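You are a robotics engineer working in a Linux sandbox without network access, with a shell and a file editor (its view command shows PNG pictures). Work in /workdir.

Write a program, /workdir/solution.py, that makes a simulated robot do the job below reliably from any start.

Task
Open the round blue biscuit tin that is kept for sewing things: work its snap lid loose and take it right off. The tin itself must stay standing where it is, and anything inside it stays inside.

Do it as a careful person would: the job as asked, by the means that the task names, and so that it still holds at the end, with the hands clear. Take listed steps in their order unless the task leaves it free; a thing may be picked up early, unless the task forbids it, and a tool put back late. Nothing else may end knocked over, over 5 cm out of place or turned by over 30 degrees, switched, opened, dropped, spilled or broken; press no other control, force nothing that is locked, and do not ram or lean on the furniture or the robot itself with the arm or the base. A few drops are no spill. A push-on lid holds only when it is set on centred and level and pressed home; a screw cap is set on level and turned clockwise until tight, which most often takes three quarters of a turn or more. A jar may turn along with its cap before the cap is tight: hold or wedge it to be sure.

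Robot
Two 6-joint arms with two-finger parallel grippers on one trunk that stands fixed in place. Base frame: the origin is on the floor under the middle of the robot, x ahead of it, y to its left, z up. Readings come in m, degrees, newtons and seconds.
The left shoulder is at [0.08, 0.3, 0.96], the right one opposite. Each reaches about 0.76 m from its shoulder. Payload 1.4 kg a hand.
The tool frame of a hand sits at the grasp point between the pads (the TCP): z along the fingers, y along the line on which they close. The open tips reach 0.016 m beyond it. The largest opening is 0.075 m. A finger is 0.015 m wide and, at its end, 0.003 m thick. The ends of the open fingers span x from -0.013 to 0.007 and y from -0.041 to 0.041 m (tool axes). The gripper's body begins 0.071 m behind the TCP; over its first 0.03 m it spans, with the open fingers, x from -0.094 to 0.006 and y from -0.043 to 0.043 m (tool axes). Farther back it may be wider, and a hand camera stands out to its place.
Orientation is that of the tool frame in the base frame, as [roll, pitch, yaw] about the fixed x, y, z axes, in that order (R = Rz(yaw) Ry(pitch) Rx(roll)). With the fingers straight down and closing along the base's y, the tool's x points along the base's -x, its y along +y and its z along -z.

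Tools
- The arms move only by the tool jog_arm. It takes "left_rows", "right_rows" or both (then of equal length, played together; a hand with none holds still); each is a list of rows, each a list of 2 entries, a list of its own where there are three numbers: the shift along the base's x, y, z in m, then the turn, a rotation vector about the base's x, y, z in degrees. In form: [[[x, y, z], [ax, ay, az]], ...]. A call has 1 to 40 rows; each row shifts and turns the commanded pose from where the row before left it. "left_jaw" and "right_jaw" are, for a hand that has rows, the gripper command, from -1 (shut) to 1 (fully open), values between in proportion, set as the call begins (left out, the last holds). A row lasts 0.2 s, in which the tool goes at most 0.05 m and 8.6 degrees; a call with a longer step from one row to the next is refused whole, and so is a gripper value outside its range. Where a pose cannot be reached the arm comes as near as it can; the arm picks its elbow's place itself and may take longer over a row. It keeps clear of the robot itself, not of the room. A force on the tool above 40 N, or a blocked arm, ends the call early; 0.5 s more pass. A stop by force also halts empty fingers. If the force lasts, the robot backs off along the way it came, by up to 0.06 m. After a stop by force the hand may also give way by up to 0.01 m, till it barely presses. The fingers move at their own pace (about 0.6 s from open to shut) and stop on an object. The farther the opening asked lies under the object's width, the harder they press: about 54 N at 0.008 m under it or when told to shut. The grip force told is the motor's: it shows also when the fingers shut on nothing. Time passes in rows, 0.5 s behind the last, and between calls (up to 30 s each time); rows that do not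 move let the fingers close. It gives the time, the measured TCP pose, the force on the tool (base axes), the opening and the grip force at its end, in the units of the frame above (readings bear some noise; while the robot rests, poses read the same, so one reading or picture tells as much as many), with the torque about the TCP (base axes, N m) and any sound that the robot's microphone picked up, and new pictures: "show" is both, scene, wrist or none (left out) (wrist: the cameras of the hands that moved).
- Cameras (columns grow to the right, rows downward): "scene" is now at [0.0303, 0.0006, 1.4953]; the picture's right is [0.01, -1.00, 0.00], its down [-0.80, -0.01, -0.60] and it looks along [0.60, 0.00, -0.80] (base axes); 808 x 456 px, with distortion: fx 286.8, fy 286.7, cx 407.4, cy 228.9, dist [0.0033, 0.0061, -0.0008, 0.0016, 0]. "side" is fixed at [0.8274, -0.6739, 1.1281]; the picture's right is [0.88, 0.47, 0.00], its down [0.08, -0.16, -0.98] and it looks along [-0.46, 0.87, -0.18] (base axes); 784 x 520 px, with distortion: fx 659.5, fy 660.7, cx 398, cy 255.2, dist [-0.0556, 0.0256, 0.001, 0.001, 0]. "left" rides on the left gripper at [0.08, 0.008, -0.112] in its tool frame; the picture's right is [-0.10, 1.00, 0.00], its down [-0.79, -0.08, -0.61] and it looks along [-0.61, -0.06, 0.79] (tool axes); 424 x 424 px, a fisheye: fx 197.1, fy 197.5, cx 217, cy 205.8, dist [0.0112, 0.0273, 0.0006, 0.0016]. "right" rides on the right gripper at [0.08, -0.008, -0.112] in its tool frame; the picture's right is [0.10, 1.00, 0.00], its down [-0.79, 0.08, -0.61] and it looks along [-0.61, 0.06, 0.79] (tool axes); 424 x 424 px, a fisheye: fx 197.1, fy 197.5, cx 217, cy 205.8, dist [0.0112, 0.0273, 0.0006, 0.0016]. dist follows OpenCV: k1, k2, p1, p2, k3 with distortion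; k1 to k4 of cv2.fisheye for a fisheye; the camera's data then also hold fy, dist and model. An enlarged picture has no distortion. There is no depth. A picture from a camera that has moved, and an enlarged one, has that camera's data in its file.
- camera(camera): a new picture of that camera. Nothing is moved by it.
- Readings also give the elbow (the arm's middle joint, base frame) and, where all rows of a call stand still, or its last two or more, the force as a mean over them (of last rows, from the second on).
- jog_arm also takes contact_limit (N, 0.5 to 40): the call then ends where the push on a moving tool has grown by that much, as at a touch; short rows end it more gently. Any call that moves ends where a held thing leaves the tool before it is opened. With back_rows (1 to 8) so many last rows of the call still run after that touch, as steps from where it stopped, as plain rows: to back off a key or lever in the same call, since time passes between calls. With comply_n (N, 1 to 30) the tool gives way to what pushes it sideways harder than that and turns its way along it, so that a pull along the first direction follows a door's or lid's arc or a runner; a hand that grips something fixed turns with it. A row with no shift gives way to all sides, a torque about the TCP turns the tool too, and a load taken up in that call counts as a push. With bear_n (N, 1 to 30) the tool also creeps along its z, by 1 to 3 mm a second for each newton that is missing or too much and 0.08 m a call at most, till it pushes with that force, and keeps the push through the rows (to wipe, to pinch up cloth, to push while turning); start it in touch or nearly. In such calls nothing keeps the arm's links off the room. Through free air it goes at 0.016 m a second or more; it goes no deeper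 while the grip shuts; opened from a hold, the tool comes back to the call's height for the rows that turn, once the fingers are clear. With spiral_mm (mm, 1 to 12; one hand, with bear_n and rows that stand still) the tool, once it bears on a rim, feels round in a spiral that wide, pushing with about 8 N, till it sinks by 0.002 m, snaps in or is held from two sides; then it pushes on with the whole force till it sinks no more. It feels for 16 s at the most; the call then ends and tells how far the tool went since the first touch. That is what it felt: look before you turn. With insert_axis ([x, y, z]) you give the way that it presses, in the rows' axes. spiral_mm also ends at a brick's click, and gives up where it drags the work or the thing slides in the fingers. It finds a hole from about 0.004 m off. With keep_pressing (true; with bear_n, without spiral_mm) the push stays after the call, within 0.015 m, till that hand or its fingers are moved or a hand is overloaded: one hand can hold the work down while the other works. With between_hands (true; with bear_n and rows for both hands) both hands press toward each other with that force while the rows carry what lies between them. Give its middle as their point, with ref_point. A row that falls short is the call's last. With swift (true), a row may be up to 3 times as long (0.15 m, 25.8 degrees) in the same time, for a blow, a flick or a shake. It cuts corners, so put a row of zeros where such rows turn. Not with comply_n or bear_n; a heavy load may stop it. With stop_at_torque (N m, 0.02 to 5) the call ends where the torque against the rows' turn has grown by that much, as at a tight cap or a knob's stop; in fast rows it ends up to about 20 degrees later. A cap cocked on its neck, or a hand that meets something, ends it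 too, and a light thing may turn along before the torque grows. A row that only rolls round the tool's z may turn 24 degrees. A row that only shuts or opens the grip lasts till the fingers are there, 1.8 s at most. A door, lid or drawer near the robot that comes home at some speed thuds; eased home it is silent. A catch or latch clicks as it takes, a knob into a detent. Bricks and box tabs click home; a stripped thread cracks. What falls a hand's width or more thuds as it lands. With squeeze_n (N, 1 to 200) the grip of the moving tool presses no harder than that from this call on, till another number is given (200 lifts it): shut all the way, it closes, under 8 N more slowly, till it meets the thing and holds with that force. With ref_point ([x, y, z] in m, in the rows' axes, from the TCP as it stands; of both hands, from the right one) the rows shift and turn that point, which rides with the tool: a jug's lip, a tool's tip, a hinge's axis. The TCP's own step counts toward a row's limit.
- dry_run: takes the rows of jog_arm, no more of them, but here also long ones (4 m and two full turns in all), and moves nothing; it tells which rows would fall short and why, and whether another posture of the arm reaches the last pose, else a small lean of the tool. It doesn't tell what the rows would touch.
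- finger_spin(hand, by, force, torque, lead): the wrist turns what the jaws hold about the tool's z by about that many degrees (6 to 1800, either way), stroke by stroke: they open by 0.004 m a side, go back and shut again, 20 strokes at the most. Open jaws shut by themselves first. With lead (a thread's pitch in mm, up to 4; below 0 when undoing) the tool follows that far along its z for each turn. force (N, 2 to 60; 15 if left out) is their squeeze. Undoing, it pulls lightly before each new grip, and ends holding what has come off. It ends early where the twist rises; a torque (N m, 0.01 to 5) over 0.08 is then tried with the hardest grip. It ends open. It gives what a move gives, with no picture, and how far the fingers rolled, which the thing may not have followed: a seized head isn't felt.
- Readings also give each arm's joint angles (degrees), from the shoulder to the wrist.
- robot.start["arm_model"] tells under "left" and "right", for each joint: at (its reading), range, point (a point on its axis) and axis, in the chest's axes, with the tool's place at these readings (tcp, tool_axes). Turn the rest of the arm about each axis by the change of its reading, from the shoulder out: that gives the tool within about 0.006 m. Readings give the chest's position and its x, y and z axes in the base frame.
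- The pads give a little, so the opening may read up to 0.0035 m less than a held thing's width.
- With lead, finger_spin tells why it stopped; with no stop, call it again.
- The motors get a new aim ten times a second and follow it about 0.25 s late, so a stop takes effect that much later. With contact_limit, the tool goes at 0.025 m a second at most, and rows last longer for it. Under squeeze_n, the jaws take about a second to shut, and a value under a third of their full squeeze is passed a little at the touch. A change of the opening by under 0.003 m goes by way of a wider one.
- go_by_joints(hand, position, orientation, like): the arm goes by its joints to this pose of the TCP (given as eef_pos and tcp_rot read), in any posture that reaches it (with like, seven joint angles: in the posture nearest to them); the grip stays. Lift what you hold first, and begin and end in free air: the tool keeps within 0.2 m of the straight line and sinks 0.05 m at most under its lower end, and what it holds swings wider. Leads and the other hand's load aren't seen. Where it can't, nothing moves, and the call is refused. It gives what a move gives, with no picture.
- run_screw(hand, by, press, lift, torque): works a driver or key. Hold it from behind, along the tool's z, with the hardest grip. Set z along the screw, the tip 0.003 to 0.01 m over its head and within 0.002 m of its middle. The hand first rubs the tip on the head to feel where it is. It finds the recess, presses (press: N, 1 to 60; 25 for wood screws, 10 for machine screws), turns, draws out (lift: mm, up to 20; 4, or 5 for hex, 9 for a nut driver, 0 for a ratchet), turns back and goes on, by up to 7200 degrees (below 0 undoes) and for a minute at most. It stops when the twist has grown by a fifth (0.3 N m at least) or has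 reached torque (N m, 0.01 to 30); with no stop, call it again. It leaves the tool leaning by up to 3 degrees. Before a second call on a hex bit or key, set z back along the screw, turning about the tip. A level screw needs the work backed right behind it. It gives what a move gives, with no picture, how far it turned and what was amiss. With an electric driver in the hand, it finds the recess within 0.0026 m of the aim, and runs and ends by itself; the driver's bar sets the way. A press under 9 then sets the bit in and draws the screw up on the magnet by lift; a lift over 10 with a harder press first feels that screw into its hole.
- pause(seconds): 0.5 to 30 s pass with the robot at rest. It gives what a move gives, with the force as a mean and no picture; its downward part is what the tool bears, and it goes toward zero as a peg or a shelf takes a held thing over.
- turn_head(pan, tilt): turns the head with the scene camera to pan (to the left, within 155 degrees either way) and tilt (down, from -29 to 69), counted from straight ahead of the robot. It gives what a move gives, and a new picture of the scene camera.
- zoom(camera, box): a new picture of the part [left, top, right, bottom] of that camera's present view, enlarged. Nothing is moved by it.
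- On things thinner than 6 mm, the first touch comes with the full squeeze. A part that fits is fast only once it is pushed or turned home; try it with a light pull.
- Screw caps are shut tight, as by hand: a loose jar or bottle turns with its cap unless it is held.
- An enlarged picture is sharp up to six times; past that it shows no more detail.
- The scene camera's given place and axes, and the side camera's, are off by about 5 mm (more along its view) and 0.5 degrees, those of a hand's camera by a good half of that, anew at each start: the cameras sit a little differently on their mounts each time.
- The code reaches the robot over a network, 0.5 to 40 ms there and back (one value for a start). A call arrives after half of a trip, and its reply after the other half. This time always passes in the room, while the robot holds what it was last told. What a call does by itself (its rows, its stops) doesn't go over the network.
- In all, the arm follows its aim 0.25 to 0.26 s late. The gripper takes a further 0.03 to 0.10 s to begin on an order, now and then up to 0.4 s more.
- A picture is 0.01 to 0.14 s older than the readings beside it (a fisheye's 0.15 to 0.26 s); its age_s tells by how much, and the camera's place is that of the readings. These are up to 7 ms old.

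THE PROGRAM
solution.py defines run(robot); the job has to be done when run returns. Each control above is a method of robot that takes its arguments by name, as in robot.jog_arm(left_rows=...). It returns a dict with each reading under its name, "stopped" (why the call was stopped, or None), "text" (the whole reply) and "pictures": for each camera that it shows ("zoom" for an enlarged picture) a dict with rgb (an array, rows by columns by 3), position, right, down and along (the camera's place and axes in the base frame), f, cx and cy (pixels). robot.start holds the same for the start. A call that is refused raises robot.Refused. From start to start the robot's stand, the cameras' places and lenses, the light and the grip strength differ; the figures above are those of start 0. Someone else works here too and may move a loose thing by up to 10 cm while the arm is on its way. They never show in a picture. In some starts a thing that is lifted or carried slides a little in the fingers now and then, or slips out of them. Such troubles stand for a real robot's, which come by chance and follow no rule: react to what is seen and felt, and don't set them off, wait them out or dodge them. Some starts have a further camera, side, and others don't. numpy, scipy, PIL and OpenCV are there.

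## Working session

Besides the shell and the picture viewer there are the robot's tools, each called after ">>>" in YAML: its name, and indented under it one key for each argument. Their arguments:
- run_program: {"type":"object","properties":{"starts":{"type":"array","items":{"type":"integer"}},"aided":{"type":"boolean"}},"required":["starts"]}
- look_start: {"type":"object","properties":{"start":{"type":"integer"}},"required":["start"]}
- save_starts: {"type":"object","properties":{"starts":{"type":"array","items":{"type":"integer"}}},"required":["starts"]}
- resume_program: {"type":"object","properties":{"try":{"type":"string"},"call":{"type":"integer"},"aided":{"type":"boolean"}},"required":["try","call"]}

Start 0 reads:
time_s: 0.0
left_eef_pos: [0.3971, 0.298, 0.8849]
left_tcp_rot: [-179.7, 0.0, 179.5]
left_force: [-0.1, 0.2, -0.2]
left_wrist_torque: [0.01, -0.02, -0.02]
left_opening: 0.0749
left_grasp_force: 0.0
left_joint angles: [0.2, 26.8, 0.0, 93.3, 60.0, 89.7, -0.3]
left_elbow: [0.2007, 0.3017, 1.1945]
right_eef_pos: [0.3979, -0.2998, 0.8845]
right_tcp_rot: [-179.6, 0.2, -179.4]
right_force: [-0.4, 0.2, -0.5]
right_wrist_torque: [-0.03, -0.04, 0.02]
right_opening: 0.0751
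right_grasp_force: 0.2
right_joint angles: [0.3, 26.8, 0.0, 93.3, 59.8, 90.4, -0.3]
right_elbow: [0.2001, -0.2985, 1.1967]
chest position: [0.0, -0.0, 0.9598]
chest axes: [[1.0, 0.0, 0.0], [0.0, 1.0, 0.0], [0.0, 0.0, 1.0]]
head pan, tilt: [0.4, 53.0]
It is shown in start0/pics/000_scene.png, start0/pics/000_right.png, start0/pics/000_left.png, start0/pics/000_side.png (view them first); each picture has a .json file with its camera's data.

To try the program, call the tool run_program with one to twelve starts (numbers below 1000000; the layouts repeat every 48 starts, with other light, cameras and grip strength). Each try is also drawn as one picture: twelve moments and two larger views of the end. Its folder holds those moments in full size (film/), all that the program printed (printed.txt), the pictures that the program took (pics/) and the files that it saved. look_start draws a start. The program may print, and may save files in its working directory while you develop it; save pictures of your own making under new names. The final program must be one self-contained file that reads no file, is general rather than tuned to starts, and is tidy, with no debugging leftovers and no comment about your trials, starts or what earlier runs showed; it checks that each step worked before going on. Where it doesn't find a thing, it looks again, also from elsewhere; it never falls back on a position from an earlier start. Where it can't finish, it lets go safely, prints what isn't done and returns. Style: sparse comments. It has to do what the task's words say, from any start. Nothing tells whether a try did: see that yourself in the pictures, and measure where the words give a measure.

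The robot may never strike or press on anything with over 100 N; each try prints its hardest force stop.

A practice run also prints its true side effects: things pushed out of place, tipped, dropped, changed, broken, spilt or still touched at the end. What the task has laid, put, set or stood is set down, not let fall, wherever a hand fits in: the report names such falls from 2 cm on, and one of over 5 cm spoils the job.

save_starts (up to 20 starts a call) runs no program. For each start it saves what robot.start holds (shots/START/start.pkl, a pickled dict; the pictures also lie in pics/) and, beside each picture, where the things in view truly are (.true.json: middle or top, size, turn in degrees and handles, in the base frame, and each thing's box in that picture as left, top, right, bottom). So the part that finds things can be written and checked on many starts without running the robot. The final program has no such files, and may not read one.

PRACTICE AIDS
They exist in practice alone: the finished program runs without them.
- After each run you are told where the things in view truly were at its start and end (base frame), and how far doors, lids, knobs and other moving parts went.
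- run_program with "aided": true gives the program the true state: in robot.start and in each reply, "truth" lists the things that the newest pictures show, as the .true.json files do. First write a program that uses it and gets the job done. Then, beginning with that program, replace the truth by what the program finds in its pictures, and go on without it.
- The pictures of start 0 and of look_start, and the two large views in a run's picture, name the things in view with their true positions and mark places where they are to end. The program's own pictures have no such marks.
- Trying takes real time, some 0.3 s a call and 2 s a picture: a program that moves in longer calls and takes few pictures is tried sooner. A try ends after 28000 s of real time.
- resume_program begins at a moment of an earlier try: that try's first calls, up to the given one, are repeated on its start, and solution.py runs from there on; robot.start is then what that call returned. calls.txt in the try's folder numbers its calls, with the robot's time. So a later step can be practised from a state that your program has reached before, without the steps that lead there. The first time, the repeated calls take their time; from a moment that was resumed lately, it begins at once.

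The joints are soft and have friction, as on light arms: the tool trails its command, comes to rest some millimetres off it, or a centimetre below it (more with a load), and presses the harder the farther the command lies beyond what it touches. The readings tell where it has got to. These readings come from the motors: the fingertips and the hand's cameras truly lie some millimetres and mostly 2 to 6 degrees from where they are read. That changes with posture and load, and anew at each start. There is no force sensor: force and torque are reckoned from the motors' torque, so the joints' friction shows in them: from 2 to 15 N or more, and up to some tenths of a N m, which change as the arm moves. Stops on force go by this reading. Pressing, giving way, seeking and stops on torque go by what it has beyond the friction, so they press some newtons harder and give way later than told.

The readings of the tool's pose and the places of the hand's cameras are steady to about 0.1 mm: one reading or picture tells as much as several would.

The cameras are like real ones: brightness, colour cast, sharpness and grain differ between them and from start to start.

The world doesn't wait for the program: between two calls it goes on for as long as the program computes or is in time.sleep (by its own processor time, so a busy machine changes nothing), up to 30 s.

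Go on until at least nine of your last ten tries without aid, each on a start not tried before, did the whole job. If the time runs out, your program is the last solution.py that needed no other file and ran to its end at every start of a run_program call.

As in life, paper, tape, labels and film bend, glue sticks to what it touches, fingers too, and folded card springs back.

```bash
cd /workdir; ls -laR . | head -50; cat start0/pics/*.json; nproc; free -g; python3 -c "import cv2, scipy, numpy; print(cv2.__version__, scipy.__version__, numpy.__version__)"
```

```text
.:
total 16
drwxr-xr-x  4 agent agent 4096 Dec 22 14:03 .
drwxr-xr-x 22 root  root  4096 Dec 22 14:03 ..
drwxr-xr-x  2 agent agent 4096 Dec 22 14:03 pics
drwxr-xr-x  3 agent agent 4096 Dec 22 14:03 start0

./pics:
total 8
drwxr-xr-x 2 agent agent 4096 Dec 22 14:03 .
drwxr-xr-x 4 agent agent 4096 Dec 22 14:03 ..

./start0:
total 12
drwxr-xr-x 3 agent agent 4096 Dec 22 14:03 .
drwxr-xr-x 4 agent agent 4096 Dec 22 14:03 ..
drwxr-xr-x 2 agent agent 4096 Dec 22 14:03 pics

./start0/pics:
total 1440
drwxr-xr-x 2 agent agent   4096 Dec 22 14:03 .
drwxr-xr-x 3 agent agent   4096 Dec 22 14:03 ..
-rw-r--r-- 1 agent agent    274 Jan  1  1970 000_left.json
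-rw-r--r-- 1 agent agent 216064 Jan  1  1970 000_left.png
-rw-r--r-- 1 agent agent    275 Jan  1  1970 000_right.json
-rw-r--r-- 1 agent agent 211142 Jan  1  1970 000_right.png
-rw-r--r-- 1 agent agent    273 Jan  1  1970 000_scene.json
-rw-r--r-- 1 agent agent 524718 Jan  1  1970 000_scene.png
-rw-r--r-- 1 agent agent    274 Jan  1  1970 000_side.json
-rw-r--r-- 1 agent agent 487513 Jan  1  1970 000_side.png
{"position": [0.3158, 0.3059, 0.996], "right": [0.1069, 0.9943, -0.0042], "down": [0.7853, -0.0818, 0.6137], "along": [0.6098, -0.0689, -0.7895], "f": 197.1, "cx": 217.0, "cy": 205.8, "fy": 197.5, "dist": [0.0112, 0.0273, 0.0006, 0.0016], "model": "fisheye", "age_s": 0.223}{"position": [0.3177, -0.3074, 0.9961], "right": [-0.1074, 0.9942, -0.0067], "down": [0.7838, 0.0888, 0.6146], "along": [0.6117, 0.0608, -0.7888], "f": 197.1, "cx": 217.0, "cy": 205.8, "fy": 197.5, "dist": [0.0112, 0.0273, 0.0006, 0.0016], "model": "fisheye", "age_s": 0.228}{"position": [0.0303, 0.0006, 1.4953], "right": [0.0078, -1.0, 0.0], "down": [-0.7987, -0.0063, -0.6016], "along": [0.6016, 0.0047, -0.7988], "f": 286.8, "cx": 407.4, "cy": 228.9, "fy": 286.7, "dist": [0.0033, 0.0061, -0.0008, 0.0016, 0], "model": "radial", "age_s": 0.069}{"position": [0.8274, -0.6739, 1.1281], "right": [0.8849, 0.4658, 0.0], "down": [0.0819, -0.1556, -0.9844], "along": [-0.4585, 0.8711, -0.1758], "f": 659.5, "cx": 398.0, "cy": 255.2, "fy": 660.7, "dist": [-0.0556, 0.0256, 0.001, 0.001, 0], "model": "radial", "age_s": 0.078}2
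               total        used        free      shared  buff/cache   available
Mem:               3           0           3           0           0           3
Swap:              0           0           0
4.12.0 1.16.1 2.3.5
```

View /workdir/start0/pics/000_scene.png

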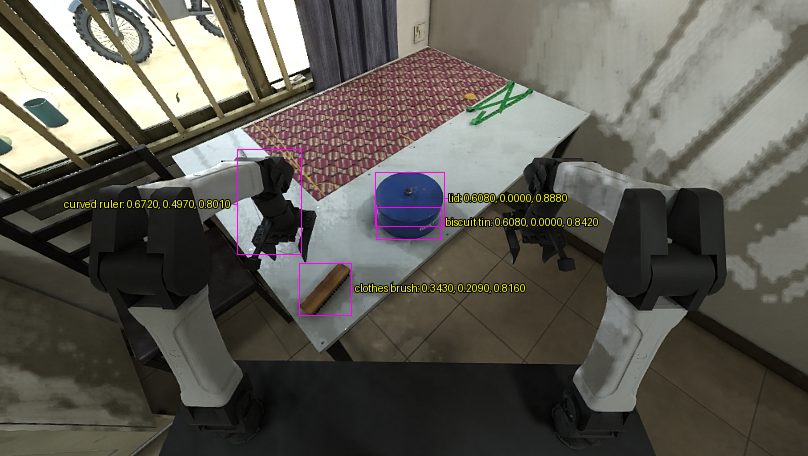

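View /workdir/start0/pics/000_side.png

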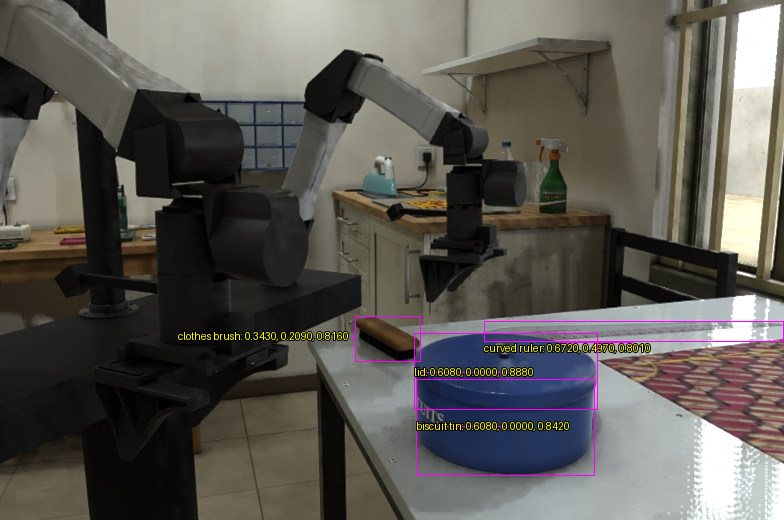

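View /workdir/start0/pics/000_left.png

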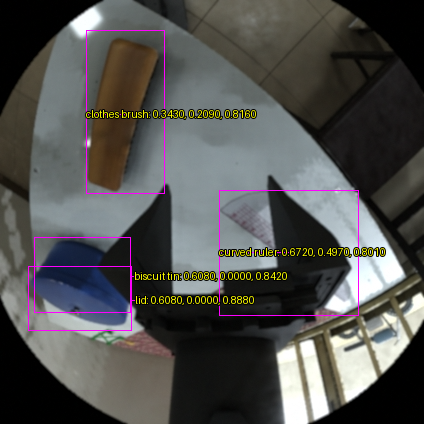

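View /workdir/start0/pics/000_right.png

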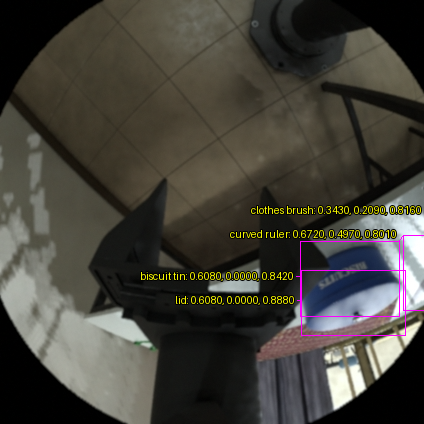

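>>> save_starts:
  starts: [0,1,2,3,4,5,6,7,8,9,10,11,12,13,14,15,16,17,18,19]

```text
shots/0: start.pkl, pics/000_scene.true.json, pics/000_right.true.json, pics/000_left.true.json, pics/000_side.true.json
shots/1: start.pkl, pics/000_scene.true.json, pics/000_right.true.json, pics/000_left.true.json, pics/000_side.true.json
shots/2: start.pkl, pics/000_scene.true.json, pics/000_right.true.json, pics/000_left.true.json, pics/000_side.true.json
shots/3: start.pkl, pics/000_scene.true.json, pics/000_right.true.json, pics/000_left.true.json, pics/000_side.true.json
shots/4: start.pkl, pics/000_scene.true.json, pics/000_right.true.json, pics/000_left.true.json, pics/000_side.true.json
shots/5: start.pkl, pics/000_scene.true.json, pics/000_right.true.json, pics/000_left.true.json, pics/000_side.true.json
shots/6: start.pkl, pics/000_scene.true.json, pics/000_right.true.json, pics/000_left.true.json, pics/000_side.true.json
shots/7: start.pkl, pics/000_scene.true.json, pics/000_right.true.json, pics/000_left.true.json, pics/000_side.true.json
shots/8: start.pkl, pics/000_scene.true.json, pics/000_right.true.json, pics/000_left.true.json, pics/000_side.true.json
shots/9: start.pkl, pics/000_scene.true.json, pics/000_right.true.json, pics/000_left.true.json, pics/000_side.true.json
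shots/10: start.pkl, pics/000_scene.true.json, pics/000_right.true.json, pics/000_left.true.json, pics/000_side.true.json
shots/11: start.pkl, pics/000_scene.true.json, pics/000_right.true.json, pics/000_left.true.json, pics/000_side.true.json
shots/12: start.pkl, pics/000_scene.true.json, pics/000_right.true.json, pics/000_left.true.json, pics/000_side.true.json
shots/13: start.pkl, pics/000_scene.true.json, pics/000_right.true.json, pics/000_left.true.json, pics/000_side.true.json
shots/14: start.pkl, pics/000_scene.true.json, pics/000_right.true.json, pics/000_left.true.json, pics/000_side.true.json
shots/15: start.pkl, pics/000_scene.true.json, pics/000_right.true.json, pics/000_left.true.json, pics/000_side.true.json
shots/16: start.pkl, pics/000_scene.true.json, pics/000_right.true.json, pics/000_left.true.json, pics/000_side.true.json
shots/17: start.pkl, pics/000_scene.true.json, pics/000_right.true.json, pics/000_left.true.json, pics/000_side.true.json
shots/18: start.pkl, pics/000_scene.true.json, pics/000_right.true.json, pics/000_left.true.json, pics/000_side.true.json
shots/19: start.pkl, pics/000_scene.true.json, pics/000_right.true.json, pics/000_left.true.json, pics/000_side.true.json
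```

```bash
cd /workdir; ls shots/0 shots/0/pics; cat shots/0/pics/000_scene.true.json; echo; python3 -c "
import pickle
d=pickle.load(open('shots/0/start.pkl','rb'))
for k,v in d.items():
    if k=='pictures':
        for c,p in v.items(): print(c,{a:(b if a!='rgb' else b.shape) for a,b in p.items()})
    else: print(k,':',v)
"
```

```text
shots/0:
pics
start.pkl

shots/0/pics:
000_left.json
000_left.png
000_left.true.json
000_right.json
000_right.png
000_right.true.json
000_scene.json
000_scene.png
000_scene.true.json
000_side.json
000_side.png
000_side.true.json
{"time_s": 0.0, "things": [{"name": "biscuit tin", "centre": [0.608, 0.0, 0.842], "size": [0.196, 0.196, 0.085], "yaw": -45.0, "tilt": 0, "foot_top_z": [0.8, 0.885], "box": [376, 207, 441, 239]}, {"name": "clothes brush", "centre": [0.343, 0.209, 0.816], "size": [0.15, 0.042, 0.032], "yaw": -33.0, "tilt": 0, "foot_top_z": [0.8, 0.832], "box": [299, 263, 351, 315]}, {"name": "curved ruler", "centre": [0.672, 0.497, 0.801], "size": [0.082, 0.56, 0.002], "yaw": -52.0, "tilt": 0, "foot_top_z": [0.8, 0.802], "box": [237, 149, 301, 254]}, {"name": "lid", "centre": [0.608, 0.0, 0.888], "size": [0.202, 0.202, 0.034], "yaw": -45.0, "tilt": 0, "foot_top_z": [0.871, 0.905], "handles": [[0.608, 0.0, 0.9]], "box": [375, 172, 444, 226]}]}
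stopped : None
text : time_s: 0.0
left_eef_pos: [0.3971, 0.298, 0.8849]
left_tcp_rot: [-179.7, 0.0, 179.5]
left_force: [-0.1, 0.2, -0.2]
left_wrist_torque: [0.01, -0.02, -0.02]
left_opening: 0.0749
left_grasp_force: 0.0
left_joint angles: [0.2, 26.8, 0.0, 93.3, 60.0, 89.7, -0.3]
left_elbow: [0.2007, 0.3017, 1.1945]
right_eef_pos: [0.3979, -0.2998, 0.8845]
right_tcp_rot: [-179.6, 0.2, -179.4]
right_force: [-0.4, 0.2, -0.5]
right_wrist_torque: [-0.03, -0.04, 0.02]
right_opening: 0.0751
right_grasp_force: 0.2
right_joint angles: [0.3, 26.8, 0.0, 93.3, 59.8, 90.4, -0.3]
right_elbow: [0.2001, -0.2985, 1.1967]
chest position: [0.0, -0.0, 0.9598]
chest axes: [[1.0, 0.0, 0.0], [0.0, 1.0, 0.0], [0.0, 0.0, 1.0]]
head pan, tilt: [0.4, 53.0]
time_s : 0.0
left_eef_pos : [0.3971, 0.298, 0.8849]
left_tcp_rot : [-179.7, 0.0, 179.5]
left_force : [-0.1, 0.2, -0.2]
left_wrist_torque : [0.01, -0.02, -0.02]
left_opening : 0.0749
left_grasp_force : 0.0
left_joint angles : [0.2, 26.8, 0.0, 93.3, 60.0, 89.7, -0.3]
left_elbow : [0.2007, 0.3017, 1.1945]
right_eef_pos : [0.3979, -0.2998, 0.8845]
right_tcp_rot : [-179.6, 0.2, -179.4]
right_force : [-0.4, 0.2, -0.5]
right_wrist_torque : [-0.03, -0.04, 0.02]
right_opening : 0.0751
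right_grasp_force : 0.2
right_joint angles : [0.3, 26.8, 0.0, 93.3, 59.8, 90.4, -0.3]
right_elbow : [0.2001, -0.2985, 1.1967]
chest position : [0.0, -0.0, 0.9598]
chest axes : [[1.0, 0.0, 0.0], [0.0, 1.0, 0.0], [0.0, 0.0, 1.0]]
head pan, tilt : [0.4, 53.0]
scene {'position': array([3.0300e-02, 6.0000e-04, 1.4953e+00]), 'right': array([ 0.0078, -1.    ,  0.    ]), 'down': array([-0.7987, -0.0063, -0.6016]), 'along': array([ 0.6016,  0.0047, -0.7988]), 'f': 286.8, 'cx': 407.4, 'cy': 228.9, 'fy': 286.7, 'dist': array([ 0.0033,  0.0061, -0.0008,  0.0016,  0.    ]), 'model': 'radial', 'age_s': 0.069, 'rgb': (456, 808, 3)}
right {'position': array([ 0.3177, -0.3074,  0.9961]), 'right': array([-0.1074,  0.9942, -0.0067]), 'down': array([0.7838, 0.0888, 0.6146]), 'along': array([ 0.6117,  0.0608, -0.7888]), 'f': 197.1, 'cx': 217.0, 'cy': 205.8, 'fy': 197.5, 'dist': array([0.0112, 0.0273, 0.0006, 0.0016]), 'model': 'fisheye', 'age_s': 0.228, 'rgb': (424, 424, 3)}
left {'position': array([0.3158, 0.3059, 0.996 ]), 'right': array([ 0.1069,  0.9943, -0.0042]), 'down': array([ 0.7853, -0.0818,  0.6137]), 'along': array([ 0.6098, -0.0689, -0.7895]), 'f': 197.1, 'cx': 217.0, 'cy': 205.8, 'fy': 197.5, 'dist': array([0.0112, 0.0273, 0.0006, 0.0016]), 'model': 'fisheye', 'age_s': 0.223, 'rgb': (424, 424, 3)}
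side {'position': array([ 0.8274, -0.6739,  1.1281]), 'right': array([0.8849, 0.4658, 0.    ]), 'down': array([ 0.0819, -0.1556, -0.9844]), 'along': array([-0.4585,  0.8711, -0.1758]), 'f': 659.5, 'cx': 398.0, 'cy': 255.2, 'fy': 660.7, 'dist': array([-0.0556,  0.0256,  0.001 ,  0.001 ,  0.    ]), 'model': 'radial', 'age_s': 0.078, 'rgb': (520, 784, 3)}
arm_model : {'left': {'at': [0.24, 26.75, 0.0, 93.26, 59.97, 89.73, -0.31], 'range': [[-148.0, 173.0], [-88.0, 118.0], [0.0, 0.0], [2.0, 175.0], [-88.0, 88.0], [2.0, 178.0], [-118.0, 118.0]], 'point': [[0.06, 0.3, -0.0409], [0.08, 0.2999, 0.0], [0.08, 0.2999, 0.0], [0.1988, 0.2994, 0.2357], [0.441, 0.2984, 0.1651], [0.4805, 0.2982, 0.0911], [0.441, 0.2982, 0.0558]], 'axis': [[0.0, 0.0, -1.0], [0.0042, 1.0, 0.0], [0.0, 0.0, 0.0], [0.0042, 1.0, 0.0], [0.0042, 1.0, 0.0], [1.0, -0.0042, 0.0001], [-0.0001, 0.0047, 1.0]], 'slides': [False, False, False, False, False, False, False], 'tcp': [0.397, 0.298, -0.0752], 'tool_axes': [[-1.0, 0.0095, -0.0002], [0.0096, 0.9999, -0.0047], [0.0001, -0.0047, -1.0]]}, 'right': {'at': [0.26, 26.78, 0.0, 93.29, 59.78, 90.38, -0.3], 'range': [[-148.0, 173.0], [-88.0, 118.0], [0.0, 0.0], [2.0, 175.0], [-88.0, 88.0], [2.0, 178.0], [-118.0, 118.0]], 'point': [[0.06, -0.3, -0.0409], [0.08, -0.2999, 0.0], [0.08, -0.2999, 0.0], [0.1989, -0.2993, 0.2357], [0.441, -0.2982, 0.1649], [0.4807, -0.2981, 0.091], [0.4413, -0.2985, 0.0556]], 'axis': [[0.0, 0.0, 1.0], [-0.0046, 1.0, 0.0], [0.0, 0.0, 0.0], [-0.0046, 1.0, 0.0], [-0.0046, 1.0, 0.0], [-1.0, -0.0046, -0.0027], [0.0028, -0.0066, -1.0]], 'slides': [False, False, False, False, False, False, False], 'tcp': [0.3977, -0.2998, -0.0755], 'tool_axes': [[-1.0, -0.0098, -0.0027], [-0.0098, 0.9999, -0.0066], [0.0028, -0.0066, -1.0]]}}
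```

```bash
cd /workdir; for i in $(seq 0 19); do echo "== $i"; python3 -c "
import json
d=json.load(open('shots/$i/pics/000_scene.true.json'))
for t in (d if isinstance(d,list) else d.get('things',d)): print(t)
"; done
```

```text
== 0
{'name': 'biscuit tin', 'centre': [0.608, 0.0, 0.842], 'size': [0.196, 0.196, 0.085], 'yaw': -45.0, 'tilt': 0, 'foot_top_z': [0.8, 0.885], 'box': [376, 207, 441, 239]}
{'name': 'clothes brush', 'centre': [0.343, 0.209, 0.816], 'size': [0.15, 0.042, 0.032], 'yaw': -33.0, 'tilt': 0, 'foot_top_z': [0.8, 0.832], 'box': [299, 263, 351, 315]}
{'name': 'curved ruler', 'centre': [0.672, 0.497, 0.801], 'size': [0.082, 0.56, 0.002], 'yaw': -52.0, 'tilt': 0, 'foot_top_z': [0.8, 0.802], 'box': [237, 149, 301, 254]}
{'name': 'lid', 'centre': [0.608, 0.0, 0.888], 'size': [0.202, 0.202, 0.034], 'yaw': -45.0, 'tilt': 0, 'foot_top_z': [0.871, 0.905], 'handles': [[0.608, 0.0, 0.9]], 'box': [375, 172, 444, 226]}
== 1
{'name': 'biscuit tin', 'centre': [0.679, -0.071, 0.842], 'size': [0.196, 0.196, 0.085], 'yaw': -45.0, 'tilt': 0, 'foot_top_z': [0.8, 0.885], 'box': [391, 165, 454, 197]}
{'name': 'clothes brush', 'centre': [0.414, 0.138, 0.816], 'size': [0.15, 0.042, 0.032], 'yaw': -33.0, 'tilt': 0, 'foot_top_z': [0.8, 0.832], 'box': [326, 220, 371, 269]}
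{'name': 'curved ruler', 'centre': [0.743, 0.426, 0.801], 'size': [0.082, 0.56, 0.002], 'yaw': -52.0, 'tilt': 0, 'foot_top_z': [0.8, 0.802], 'box': [244, 118, 326, 214]}
{'name': 'lid', 'centre': [0.679, -0.071, 0.888], 'size': [0.202, 0.202, 0.034], 'yaw': -45.0, 'tilt': 0, 'foot_top_z': [0.871, 0.905], 'handles': [[0.679, -0.071, 0.9]], 'box': [390, 132, 457, 182]}
== 2
{'name': 'biscuit tin', 'centre': [0.643, -0.035, 0.842], 'size': [0.196, 0.196, 0.085], 'yaw': -45.0, 'tilt': 0, 'foot_top_z': [0.8, 0.885], 'box': [383, 249, 462, 289]}
{'name': 'clothes brush', 'centre': [0.378, 0.173, 0.816], 'size': [0.15, 0.042, 0.032], 'yaw': -33.0, 'tilt': 0, 'foot_top_z': [0.8, 0.832], 'box': [286, 317, 351, 386]}
{'name': 'curved ruler', 'centre': [0.708, 0.461, 0.801], 'size': [0.082, 0.56, 0.002], 'yaw': -52.0, 'tilt': 0, 'foot_top_z': [0.8, 0.802], 'box': [216, 179, 298, 305]}
{'name': 'lid', 'centre': [0.643, -0.035, 0.888], 'size': [0.202, 0.202, 0.034], 'yaw': -45.0, 'tilt': 0, 'foot_top_z': [0.871, 0.905], 'handles': [[0.643, -0.035, 0.9]], 'box': [382, 207, 465, 271]}
== 3
{'name': 'biscuit tin', 'centre': [0.714, 0.035, 0.842], 'size': [0.196, 0.196, 0.085], 'yaw': -45.0, 'tilt': 0, 'foot_top_z': [0.8, 0.885], 'box': [296, 226, 368, 270]}
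{'name': 'clothes brush', 'centre': [0.449, 0.244, 0.816], 'size': [0.15, 0.042, 0.032], 'yaw': -33.0, 'tilt': 0, 'foot_top_z': [0.8, 0.832], 'box': [215, 308, 274, 375]}
{'name': 'lid', 'centre': [0.714, 0.035, 0.888], 'size': [0.202, 0.202, 0.034], 'yaw': -45.0, 'tilt': 0, 'foot_top_z': [0.871, 0.905], 'handles': [[0.714, 0.035, 0.9]], 'box': [291, 198, 366, 254]}
{'name': 'curved ruler', 'centre': [0.778, 0.532, 0.801], 'size': [0.082, 0.56, 0.002], 'yaw': -52.0, 'tilt': 0, 'foot_top_z': [0.8, 0.802], 'box': [121, 209, 211, 292]}
== 4
{'name': 'biscuit tin', 'centre': [0.679, 0.0, 0.842], 'size': [0.196, 0.196, 0.085], 'yaw': -45.0, 'tilt': 0, 'foot_top_z': [0.8, 0.885], 'box': [445, 267, 507, 306]}
{'name': 'clothes brush', 'centre': [0.414, 0.209, 0.816], 'size': [0.15, 0.042, 0.032], 'yaw': -33.0, 'tilt': 0, 'foot_top_z': [0.8, 0.832], 'box': [359, 309, 412, 352]}
{'name': 'curved ruler', 'centre': [0.743, 0.497, 0.801], 'size': [0.082, 0.56, 0.002], 'yaw': -52.0, 'tilt': 0, 'foot_top_z': [0.8, 0.802], 'box': [339, 199, 370, 291]}
{'name': 'lid', 'centre': [0.679, 0.0, 0.888], 'size': [0.202, 0.202, 0.034], 'yaw': -45.0, 'tilt': 0, 'foot_top_z': [0.871, 0.905], 'handles': [[0.679, 0.0, 0.9]], 'box': [446, 242, 513, 292]}
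== 5
{'name': 'biscuit tin', 'centre': [0.608, 0.0, 0.842], 'size': [0.196, 0.196, 0.085], 'yaw': -45.0, 'tilt': 0, 'foot_top_z': [0.8, 0.885], 'box': [403, 194, 471, 230]}
{'name': 'clothes brush', 'centre': [0.343, 0.209, 0.816], 'size': [0.15, 0.042, 0.032], 'yaw': -33.0, 'tilt': 0, 'foot_top_z': [0.8, 0.832], 'box': [317, 246, 371, 295]}
{'name': 'curved ruler', 'centre': [0.672, 0.497, 0.801], 'size': [0.082, 0.56, 0.002], 'yaw': -52.0, 'tilt': 0, 'foot_top_z': [0.8, 0.802], 'box': [269, 121, 323, 231]}
{'name': 'lid', 'centre': [0.608, 0.0, 0.888], 'size': [0.202, 0.202, 0.034], 'yaw': -45.0, 'tilt': 0, 'foot_top_z': [0.871, 0.905], 'handles': [[0.608, 0.0, 0.9]], 'box': [403, 159, 475, 216]}
== 6
{'name': 'biscuit tin', 'centre': [0.679, -0.071, 0.842], 'size': [0.196, 0.196, 0.085], 'yaw': -45.0, 'tilt': 0, 'foot_top_z': [0.8, 0.885], 'box': [452, 275, 515, 314]}
{'name': 'clothes brush', 'centre': [0.414, 0.138, 0.816], 'size': [0.15, 0.042, 0.032], 'yaw': -33.0, 'tilt': 0, 'foot_top_z': [0.8, 0.832], 'box': [372, 322, 423, 370]}
{'name': 'curved ruler', 'centre': [0.743, 0.426, 0.801], 'size': [0.082, 0.56, 0.002], 'yaw': -52.0, 'tilt': 0, 'foot_top_z': [0.8, 0.802], 'box': [337, 210, 385, 305]}
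{'name': 'lid', 'centre': [0.679, -0.071, 0.888], 'size': [0.202, 0.202, 0.034], 'yaw': -45.0, 'tilt': 0, 'foot_top_z': [0.871, 0.905], 'handles': [[0.679, -0.071, 0.9]], 'box': [453, 249, 520, 300]}
== 7
{'name': 'biscuit tin', 'centre': [0.643, -0.035, 0.842], 'size': [0.196, 0.196, 0.085], 'yaw': -45.0, 'tilt': 0, 'foot_top_z': [0.8, 0.885], 'box': [382, 149, 445, 181]}
{'name': 'clothes brush', 'centre': [0.378, 0.173, 0.816], 'size': [0.15, 0.042, 0.032], 'yaw': -33.0, 'tilt': 0, 'foot_top_z': [0.8, 0.832], 'box': [317, 203, 361, 251]}
{'name': 'curved ruler', 'centre': [0.708, 0.461, 0.801], 'size': [0.082, 0.56, 0.002], 'yaw': -52.0, 'tilt': 0, 'foot_top_z': [0.8, 0.802], 'box': [236, 94, 318, 196]}
{'name': 'lid', 'centre': [0.643, -0.035, 0.888], 'size': [0.202, 0.202, 0.034], 'yaw': -45.0, 'tilt': 0, 'foot_top_z': [0.871, 0.905], 'handles': [[0.643, -0.035, 0.9]], 'box': [380, 113, 448, 166]}
== 8
{'name': 'biscuit tin', 'centre': [0.714, 0.035, 0.842], 'size': [0.196, 0.196, 0.085], 'yaw': -45.0, 'tilt': 0, 'foot_top_z': [0.8, 0.885], 'box': [273, 198, 352, 244]}
{'name': 'clothes brush', 'centre': [0.449, 0.244, 0.816], 'size': [0.15, 0.042, 0.032], 'yaw': -33.0, 'tilt': 0, 'foot_top_z': [0.8, 0.832], 'box': [192, 287, 253, 358]}
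{'name': 'lid', 'centre': [0.714, 0.035, 0.888], 'size': [0.202, 0.202, 0.034], 'yaw': -45.0, 'tilt': 0, 'foot_top_z': [0.871, 0.905], 'handles': [[0.714, 0.035, 0.9]], 'box': [267, 166, 350, 227]}
{'name': 'curved ruler', 'centre': [0.778, 0.532, 0.801], 'size': [0.082, 0.56, 0.002], 'yaw': -52.0, 'tilt': 0, 'foot_top_z': [0.8, 0.802], 'box': [74, 182, 180, 269]}
== 9
{'name': 'biscuit tin', 'centre': [0.679, 0.0, 0.842], 'size': [0.196, 0.196, 0.085], 'yaw': -45.0, 'tilt': 0, 'foot_top_z': [0.8, 0.885], 'box': [368, 278, 431, 311]}
{'name': 'clothes brush', 'centre': [0.414, 0.209, 0.816], 'size': [0.15, 0.042, 0.032], 'yaw': -33.0, 'tilt': 0, 'foot_top_z': [0.8, 0.832], 'box': [285, 337, 341, 397]}
{'name': 'curved ruler', 'centre': [0.743, 0.497, 0.801], 'size': [0.082, 0.56, 0.002], 'yaw': -52.0, 'tilt': 0, 'foot_top_z': [0.8, 0.802], 'box': [234, 231, 298, 330]}
{'name': 'lid', 'centre': [0.679, 0.0, 0.888], 'size': [0.202, 0.202, 0.034], 'yaw': -45.0, 'tilt': 0, 'foot_top_z': [0.871, 0.905], 'handles': [[0.679, 0.0, 0.9]], 'box': [366, 246, 432, 295]}
== 10
{'name': 'biscuit tin', 'centre': [0.608, 0.0, 0.842], 'size': [0.196, 0.196, 0.085], 'yaw': -45.0, 'tilt': 0, 'foot_top_z': [0.8, 0.885], 'box': [316, 182, 386, 222]}
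{'name': 'clothes brush', 'centre': [0.343, 0.209, 0.816], 'size': [0.15, 0.042, 0.032], 'yaw': -33.0, 'tilt': 0, 'foot_top_z': [0.8, 0.832], 'box': [253, 262, 302, 325]}
{'name': 'curved ruler', 'centre': [0.672, 0.497, 0.801], 'size': [0.082, 0.56, 0.002], 'yaw': -52.0, 'tilt': 0, 'foot_top_z': [0.8, 0.802], 'box': [158, 205, 248, 266]}
{'name': 'lid', 'centre': [0.608, 0.0, 0.888], 'size': [0.202, 0.202, 0.034], 'yaw': -45.0, 'tilt': 0, 'foot_top_z': [0.871, 0.905], 'handles': [[0.608, 0.0, 0.9]], 'box': [310, 148, 386, 207]}
== 11
{'name': 'biscuit tin', 'centre': [0.679, -0.071, 0.842], 'size': [0.196, 0.196, 0.085], 'yaw': -45.0, 'tilt': 0, 'foot_top_z': [0.8, 0.885], 'box': [460, 173, 530, 215]}
{'name': 'clothes brush', 'centre': [0.414, 0.138, 0.816], 'size': [0.15, 0.042, 0.032], 'yaw': -33.0, 'tilt': 0, 'foot_top_z': [0.8, 0.832], 'box': [375, 222, 427, 267]}
{'name': 'curved ruler', 'centre': [0.743, 0.426, 0.801], 'size': [0.082, 0.56, 0.002], 'yaw': -52.0, 'tilt': 0, 'foot_top_z': [0.8, 0.802], 'box': [330, 98, 387, 205]}
{'name': 'lid', 'centre': [0.679, -0.071, 0.888], 'size': [0.202, 0.202, 0.034], 'yaw': -45.0, 'tilt': 0, 'foot_top_z': [0.871, 0.905], 'handles': [[0.679, -0.071, 0.9]], 'box': [463, 144, 537, 200]}
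== 12
{'name': 'biscuit tin', 'centre': [0.643, -0.035, 0.842], 'size': [0.196, 0.196, 0.085], 'yaw': -45.0, 'tilt': 0, 'foot_top_z': [0.8, 0.885], 'box': [444, 247, 514, 287]}
{'name': 'clothes brush', 'centre': [0.378, 0.173, 0.816], 'size': [0.15, 0.042, 0.032], 'yaw': -33.0, 'tilt': 0, 'foot_top_z': [0.8, 0.832], 'box': [354, 296, 410, 347]}
{'name': 'curved ruler', 'centre': [0.708, 0.461, 0.801], 'size': [0.082, 0.56, 0.002], 'yaw': -52.0, 'tilt': 0, 'foot_top_z': [0.8, 0.802], 'box': [318, 172, 370, 279]}
{'name': 'lid', 'centre': [0.643, -0.035, 0.888], 'size': [0.202, 0.202, 0.034], 'yaw': -45.0, 'tilt': 0, 'foot_top_z': [0.871, 0.905], 'handles': [[0.643, -0.035, 0.9]], 'box': [445, 215, 518, 272]}
== 13
{'name': 'biscuit tin', 'centre': [0.714, 0.035, 0.842], 'size': [0.196, 0.196, 0.085], 'yaw': -45.0, 'tilt': 0, 'foot_top_z': [0.8, 0.885], 'box': [381, 239, 453, 275]}
{'name': 'clothes brush', 'centre': [0.449, 0.244, 0.816], 'size': [0.15, 0.042, 0.032], 'yaw': -33.0, 'tilt': 0, 'foot_top_z': [0.8, 0.832], 'box': [284, 294, 345, 352]}
{'name': 'lid', 'centre': [0.714, 0.035, 0.888], 'size': [0.202, 0.202, 0.034], 'yaw': -45.0, 'tilt': 0, 'foot_top_z': [0.871, 0.905], 'handles': [[0.714, 0.035, 0.9]], 'box': [379, 202, 456, 258]}
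{'name': 'curved ruler', 'centre': [0.778, 0.532, 0.801], 'size': [0.082, 0.56, 0.002], 'yaw': -52.0, 'tilt': 0, 'foot_top_z': [0.8, 0.802], 'box': [237, 173, 288, 254]}
== 14
{'name': 'biscuit tin', 'centre': [0.679, 0.0, 0.842], 'size': [0.196, 0.196, 0.085], 'yaw': -45.0, 'tilt': 0, 'foot_top_z': [0.8, 0.885], 'box': [460, 214, 531, 256]}
{'name': 'clothes brush', 'centre': [0.414, 0.209, 0.816], 'size': [0.15, 0.042, 0.032], 'yaw': -33.0, 'tilt': 0, 'foot_top_z': [0.8, 0.832], 'box': [362, 256, 419, 299]}
{'name': 'curved ruler', 'centre': [0.743, 0.497, 0.801], 'size': [0.082, 0.56, 0.002], 'yaw': -52.0, 'tilt': 0, 'foot_top_z': [0.8, 0.802], 'box': [340, 130, 375, 235]}
{'name': 'lid', 'centre': [0.679, 0.0, 0.888], 'size': [0.202, 0.202, 0.034], 'yaw': -45.0, 'tilt': 0, 'foot_top_z': [0.871, 0.905], 'handles': [[0.679, 0.0, 0.9]], 'box': [462, 184, 539, 241]}
== 15
{'name': 'biscuit tin', 'centre': [0.608, 0.0, 0.842], 'size': [0.196, 0.196, 0.085], 'yaw': -45.0, 'tilt': 0, 'foot_top_z': [0.8, 0.885], 'box': [334, 222, 403, 261]}
{'name': 'clothes brush', 'centre': [0.343, 0.209, 0.816], 'size': [0.15, 0.042, 0.032], 'yaw': -33.0, 'tilt': 0, 'foot_top_z': [0.8, 0.832], 'box': [257, 299, 312, 364]}
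{'name': 'curved ruler', 'centre': [0.672, 0.497, 0.801], 'size': [0.082, 0.56, 0.002], 'yaw': -52.0, 'tilt': 0, 'foot_top_z': [0.8, 0.802], 'box': [165, 187, 260, 298]}
{'name': 'lid', 'centre': [0.608, 0.0, 0.888], 'size': [0.202, 0.202, 0.034], 'yaw': -45.0, 'tilt': 0, 'foot_top_z': [0.871, 0.905], 'handles': [[0.608, 0.0, 0.9]], 'box': [329, 189, 403, 247]}
== 16
{'name': 'biscuit tin', 'centre': [0.679, -0.071, 0.842], 'size': [0.196, 0.196, 0.085], 'yaw': -45.0, 'tilt': 0, 'foot_top_z': [0.8, 0.885], 'box': [285, 177, 351, 218]}
{'name': 'clothes brush', 'centre': [0.414, 0.138, 0.816], 'size': [0.15, 0.042, 0.032], 'yaw': -33.0, 'tilt': 0, 'foot_top_z': [0.8, 0.832], 'box': [251, 262, 290, 322]}
{'name': 'curved ruler', 'centre': [0.743, 0.426, 0.801], 'size': [0.082, 0.56, 0.002], 'yaw': -52.0, 'tilt': 0, 'foot_top_z': [0.8, 0.802], 'box': [83, 200, 230, 284]}
{'name': 'lid', 'centre': [0.679, -0.071, 0.888], 'size': [0.202, 0.202, 0.034], 'yaw': -45.0, 'tilt': 0, 'foot_top_z': [0.871, 0.905], 'handles': [[0.679, -0.071, 0.9]], 'box': [277, 150, 348, 203]}
== 17
{'name': 'biscuit tin', 'centre': [0.643, -0.035, 0.842], 'size': [0.196, 0.196, 0.085], 'yaw': -45.0, 'tilt': 0, 'foot_top_z': [0.8, 0.885], 'box': [357, 182, 433, 221]}
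{'name': 'clothes brush', 'centre': [0.378, 0.173, 0.816], 'size': [0.15, 0.042, 0.032], 'yaw': -33.0, 'tilt': 0, 'foot_top_z': [0.8, 0.832], 'box': [279, 255, 335, 319]}
{'name': 'curved ruler', 'centre': [0.708, 0.461, 0.801], 'size': [0.082, 0.56, 0.002], 'yaw': -52.0, 'tilt': 0, 'foot_top_z': [0.8, 0.802], 'box': [175, 132, 279, 251]}
{'name': 'lid', 'centre': [0.643, -0.035, 0.888], 'size': [0.202, 0.202, 0.034], 'yaw': -45.0, 'tilt': 0, 'foot_top_z': [0.871, 0.905], 'handles': [[0.643, -0.035, 0.9]], 'box': [354, 142, 435, 204]}
== 18
{'name': 'biscuit tin', 'centre': [0.714, 0.035, 0.842], 'size': [0.196, 0.196, 0.085], 'yaw': -45.0, 'tilt': 0, 'foot_top_z': [0.8, 0.885], 'box': [331, 198, 400, 236]}
{'name': 'clothes brush', 'centre': [0.449, 0.244, 0.816], 'size': [0.15, 0.042, 0.032], 'yaw': -33.0, 'tilt': 0, 'foot_top_z': [0.8, 0.832], 'box': [250, 266, 306, 324]}
{'name': 'lid', 'centre': [0.714, 0.035, 0.888], 'size': [0.202, 0.202, 0.034], 'yaw': -45.0, 'tilt': 0, 'foot_top_z': [0.871, 0.905], 'handles': [[0.714, 0.035, 0.9]], 'box': [327, 166, 401, 220]}
{'name': 'curved ruler', 'centre': [0.778, 0.532, 0.801], 'size': [0.082, 0.56, 0.002], 'yaw': -52.0, 'tilt': 0, 'foot_top_z': [0.8, 0.802], 'box': [171, 160, 246, 242]}
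== 19
{'name': 'biscuit tin', 'centre': [0.679, 0.0, 0.842], 'size': [0.196, 0.196, 0.085], 'yaw': -45.0, 'tilt': 0, 'foot_top_z': [0.8, 0.885], 'box': [460, 259, 532, 304]}
{'name': 'clothes brush', 'centre': [0.414, 0.209, 0.816], 'size': [0.15, 0.042, 0.032], 'yaw': -33.0, 'tilt': 0, 'foot_top_z': [0.8, 0.832], 'box': [364, 304, 422, 350]}
{'name': 'curved ruler', 'centre': [0.743, 0.497, 0.801], 'size': [0.082, 0.56, 0.002], 'yaw': -52.0, 'tilt': 0, 'foot_top_z': [0.8, 0.802], 'box': [343, 180, 376, 281]}
{'name': 'lid', 'centre': [0.679, 0.0, 0.888], 'size': [0.202, 0.202, 0.034], 'yaw': -45.0, 'tilt': 0, 'foot_top_z': [0.871, 0.905], 'handles': [[0.679, 0.0, 0.9]], 'box': [462, 231, 538, 288]}
```

>>> save_starts:
  starts: [20,21,22,23,24,25,26,27,28,29,30,31,32,33,34,35,36,37,38,39]

```text
shots/20: start.pkl, pics/000_scene.true.json, pics/000_right.true.json, pics/000_left.true.json, pics/000_side.true.json
shots/21: start.pkl, pics/000_scene.true.json, pics/000_right.true.json, pics/000_left.true.json, pics/000_side.true.json
shots/22: start.pkl, pics/000_scene.true.json, pics/000_right.true.json, pics/000_left.true.json, pics/000_side.true.json
shots/23: start.pkl, pics/000_scene.true.json, pics/000_right.true.json, pics/000_left.true.json, pics/000_side.true.json
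shots/24: start.pkl, pics/000_scene.true.json, pics/000_right.true.json, pics/000_left.true.json, pics/000_side.true.json
shots/25: start.pkl, pics/000_scene.true.json, pics/000_right.true.json, pics/000_left.true.json, pics/000_side.true.json
shots/26: start.pkl, pics/000_scene.true.json, pics/000_right.true.json, pics/000_left.true.json, pics/000_side.true.json
shots/27: start.pkl, pics/000_scene.true.json, pics/000_right.true.json, pics/000_left.true.json, pics/000_side.true.json
shots/28: start.pkl, pics/000_scene.true.json, pics/000_right.true.json, pics/000_left.true.json, pics/000_side.true.json
shots/29: start.pkl, pics/000_scene.true.json, pics/000_right.true.json, pics/000_left.true.json, pics/000_side.true.json
shots/30: start.pkl, pics/000_scene.true.json, pics/000_right.true.json, pics/000_left.true.json, pics/000_side.true.json
shots/31: start.pkl, pics/000_scene.true.json, pics/000_right.true.json, pics/000_left.true.json, pics/000_side.true.json
shots/32: start.pkl, pics/000_scene.true.json, pics/000_right.true.json, pics/000_left.true.json, pics/000_side.true.json
shots/33: start.pkl, pics/000_scene.true.json, pics/000_right.true.json, pics/000_left.true.json, pics/000_side.true.json
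shots/34: start.pkl, pics/000_scene.true.json, pics/000_right.true.json, pics/000_left.true.json, pics/000_side.true.json
shots/35: start.pkl, pics/000_scene.true.json, pics/000_right.true.json, pics/000_left.true.json, pics/000_side.true.json
shots/36: start.pkl, pics/000_scene.true.json, pics/000_right.true.json, pics/000_left.true.json, pics/000_side.true.json
shots/37: start.pkl, pics/000_scene.true.json, pics/000_right.true.json, pics/000_left.true.json, pics/000_side.true.json
shots/38: start.pkl, pics/000_scene.true.json, pics/000_right.true.json, pics/000_left.true.json, pics/000_side.true.json
shots/39: start.pkl, pics/000_scene.true.json, pics/000_right.true.json, pics/000_left.true.json, pics/000_side.true.json
```

>>> save_starts:
  starts: [40,41,42,43,44,45,46,47]

```text
shots/40: start.pkl, pics/000_scene.true.json, pics/000_right.true.json, pics/000_left.true.json, pics/000_side.true.json
shots/41: start.pkl, pics/000_scene.true.json, pics/000_right.true.json, pics/000_left.true.json, pics/000_side.true.json
shots/42: start.pkl, pics/000_scene.true.json, pics/000_right.true.json, pics/000_left.true.json, pics/000_side.true.json
shots/43: start.pkl, pics/000_scene.true.json, pics/000_right.true.json, pics/000_left.true.json, pics/000_side.true.json
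shots/44: start.pkl, pics/000_scene.true.json, pics/000_right.true.json, pics/000_left.true.json, pics/000_side.true.json
shots/45: start.pkl, pics/000_scene.true.json, pics/000_right.true.json, pics/000_left.true.json, pics/000_side.true.json
shots/46: start.pkl, pics/000_scene.true.json, pics/000_right.true.json, pics/000_left.true.json, pics/000_side.true.json
shots/47: start.pkl, pics/000_scene.true.json, pics/000_right.true.json, pics/000_left.true.json, pics/000_side.true.json
```

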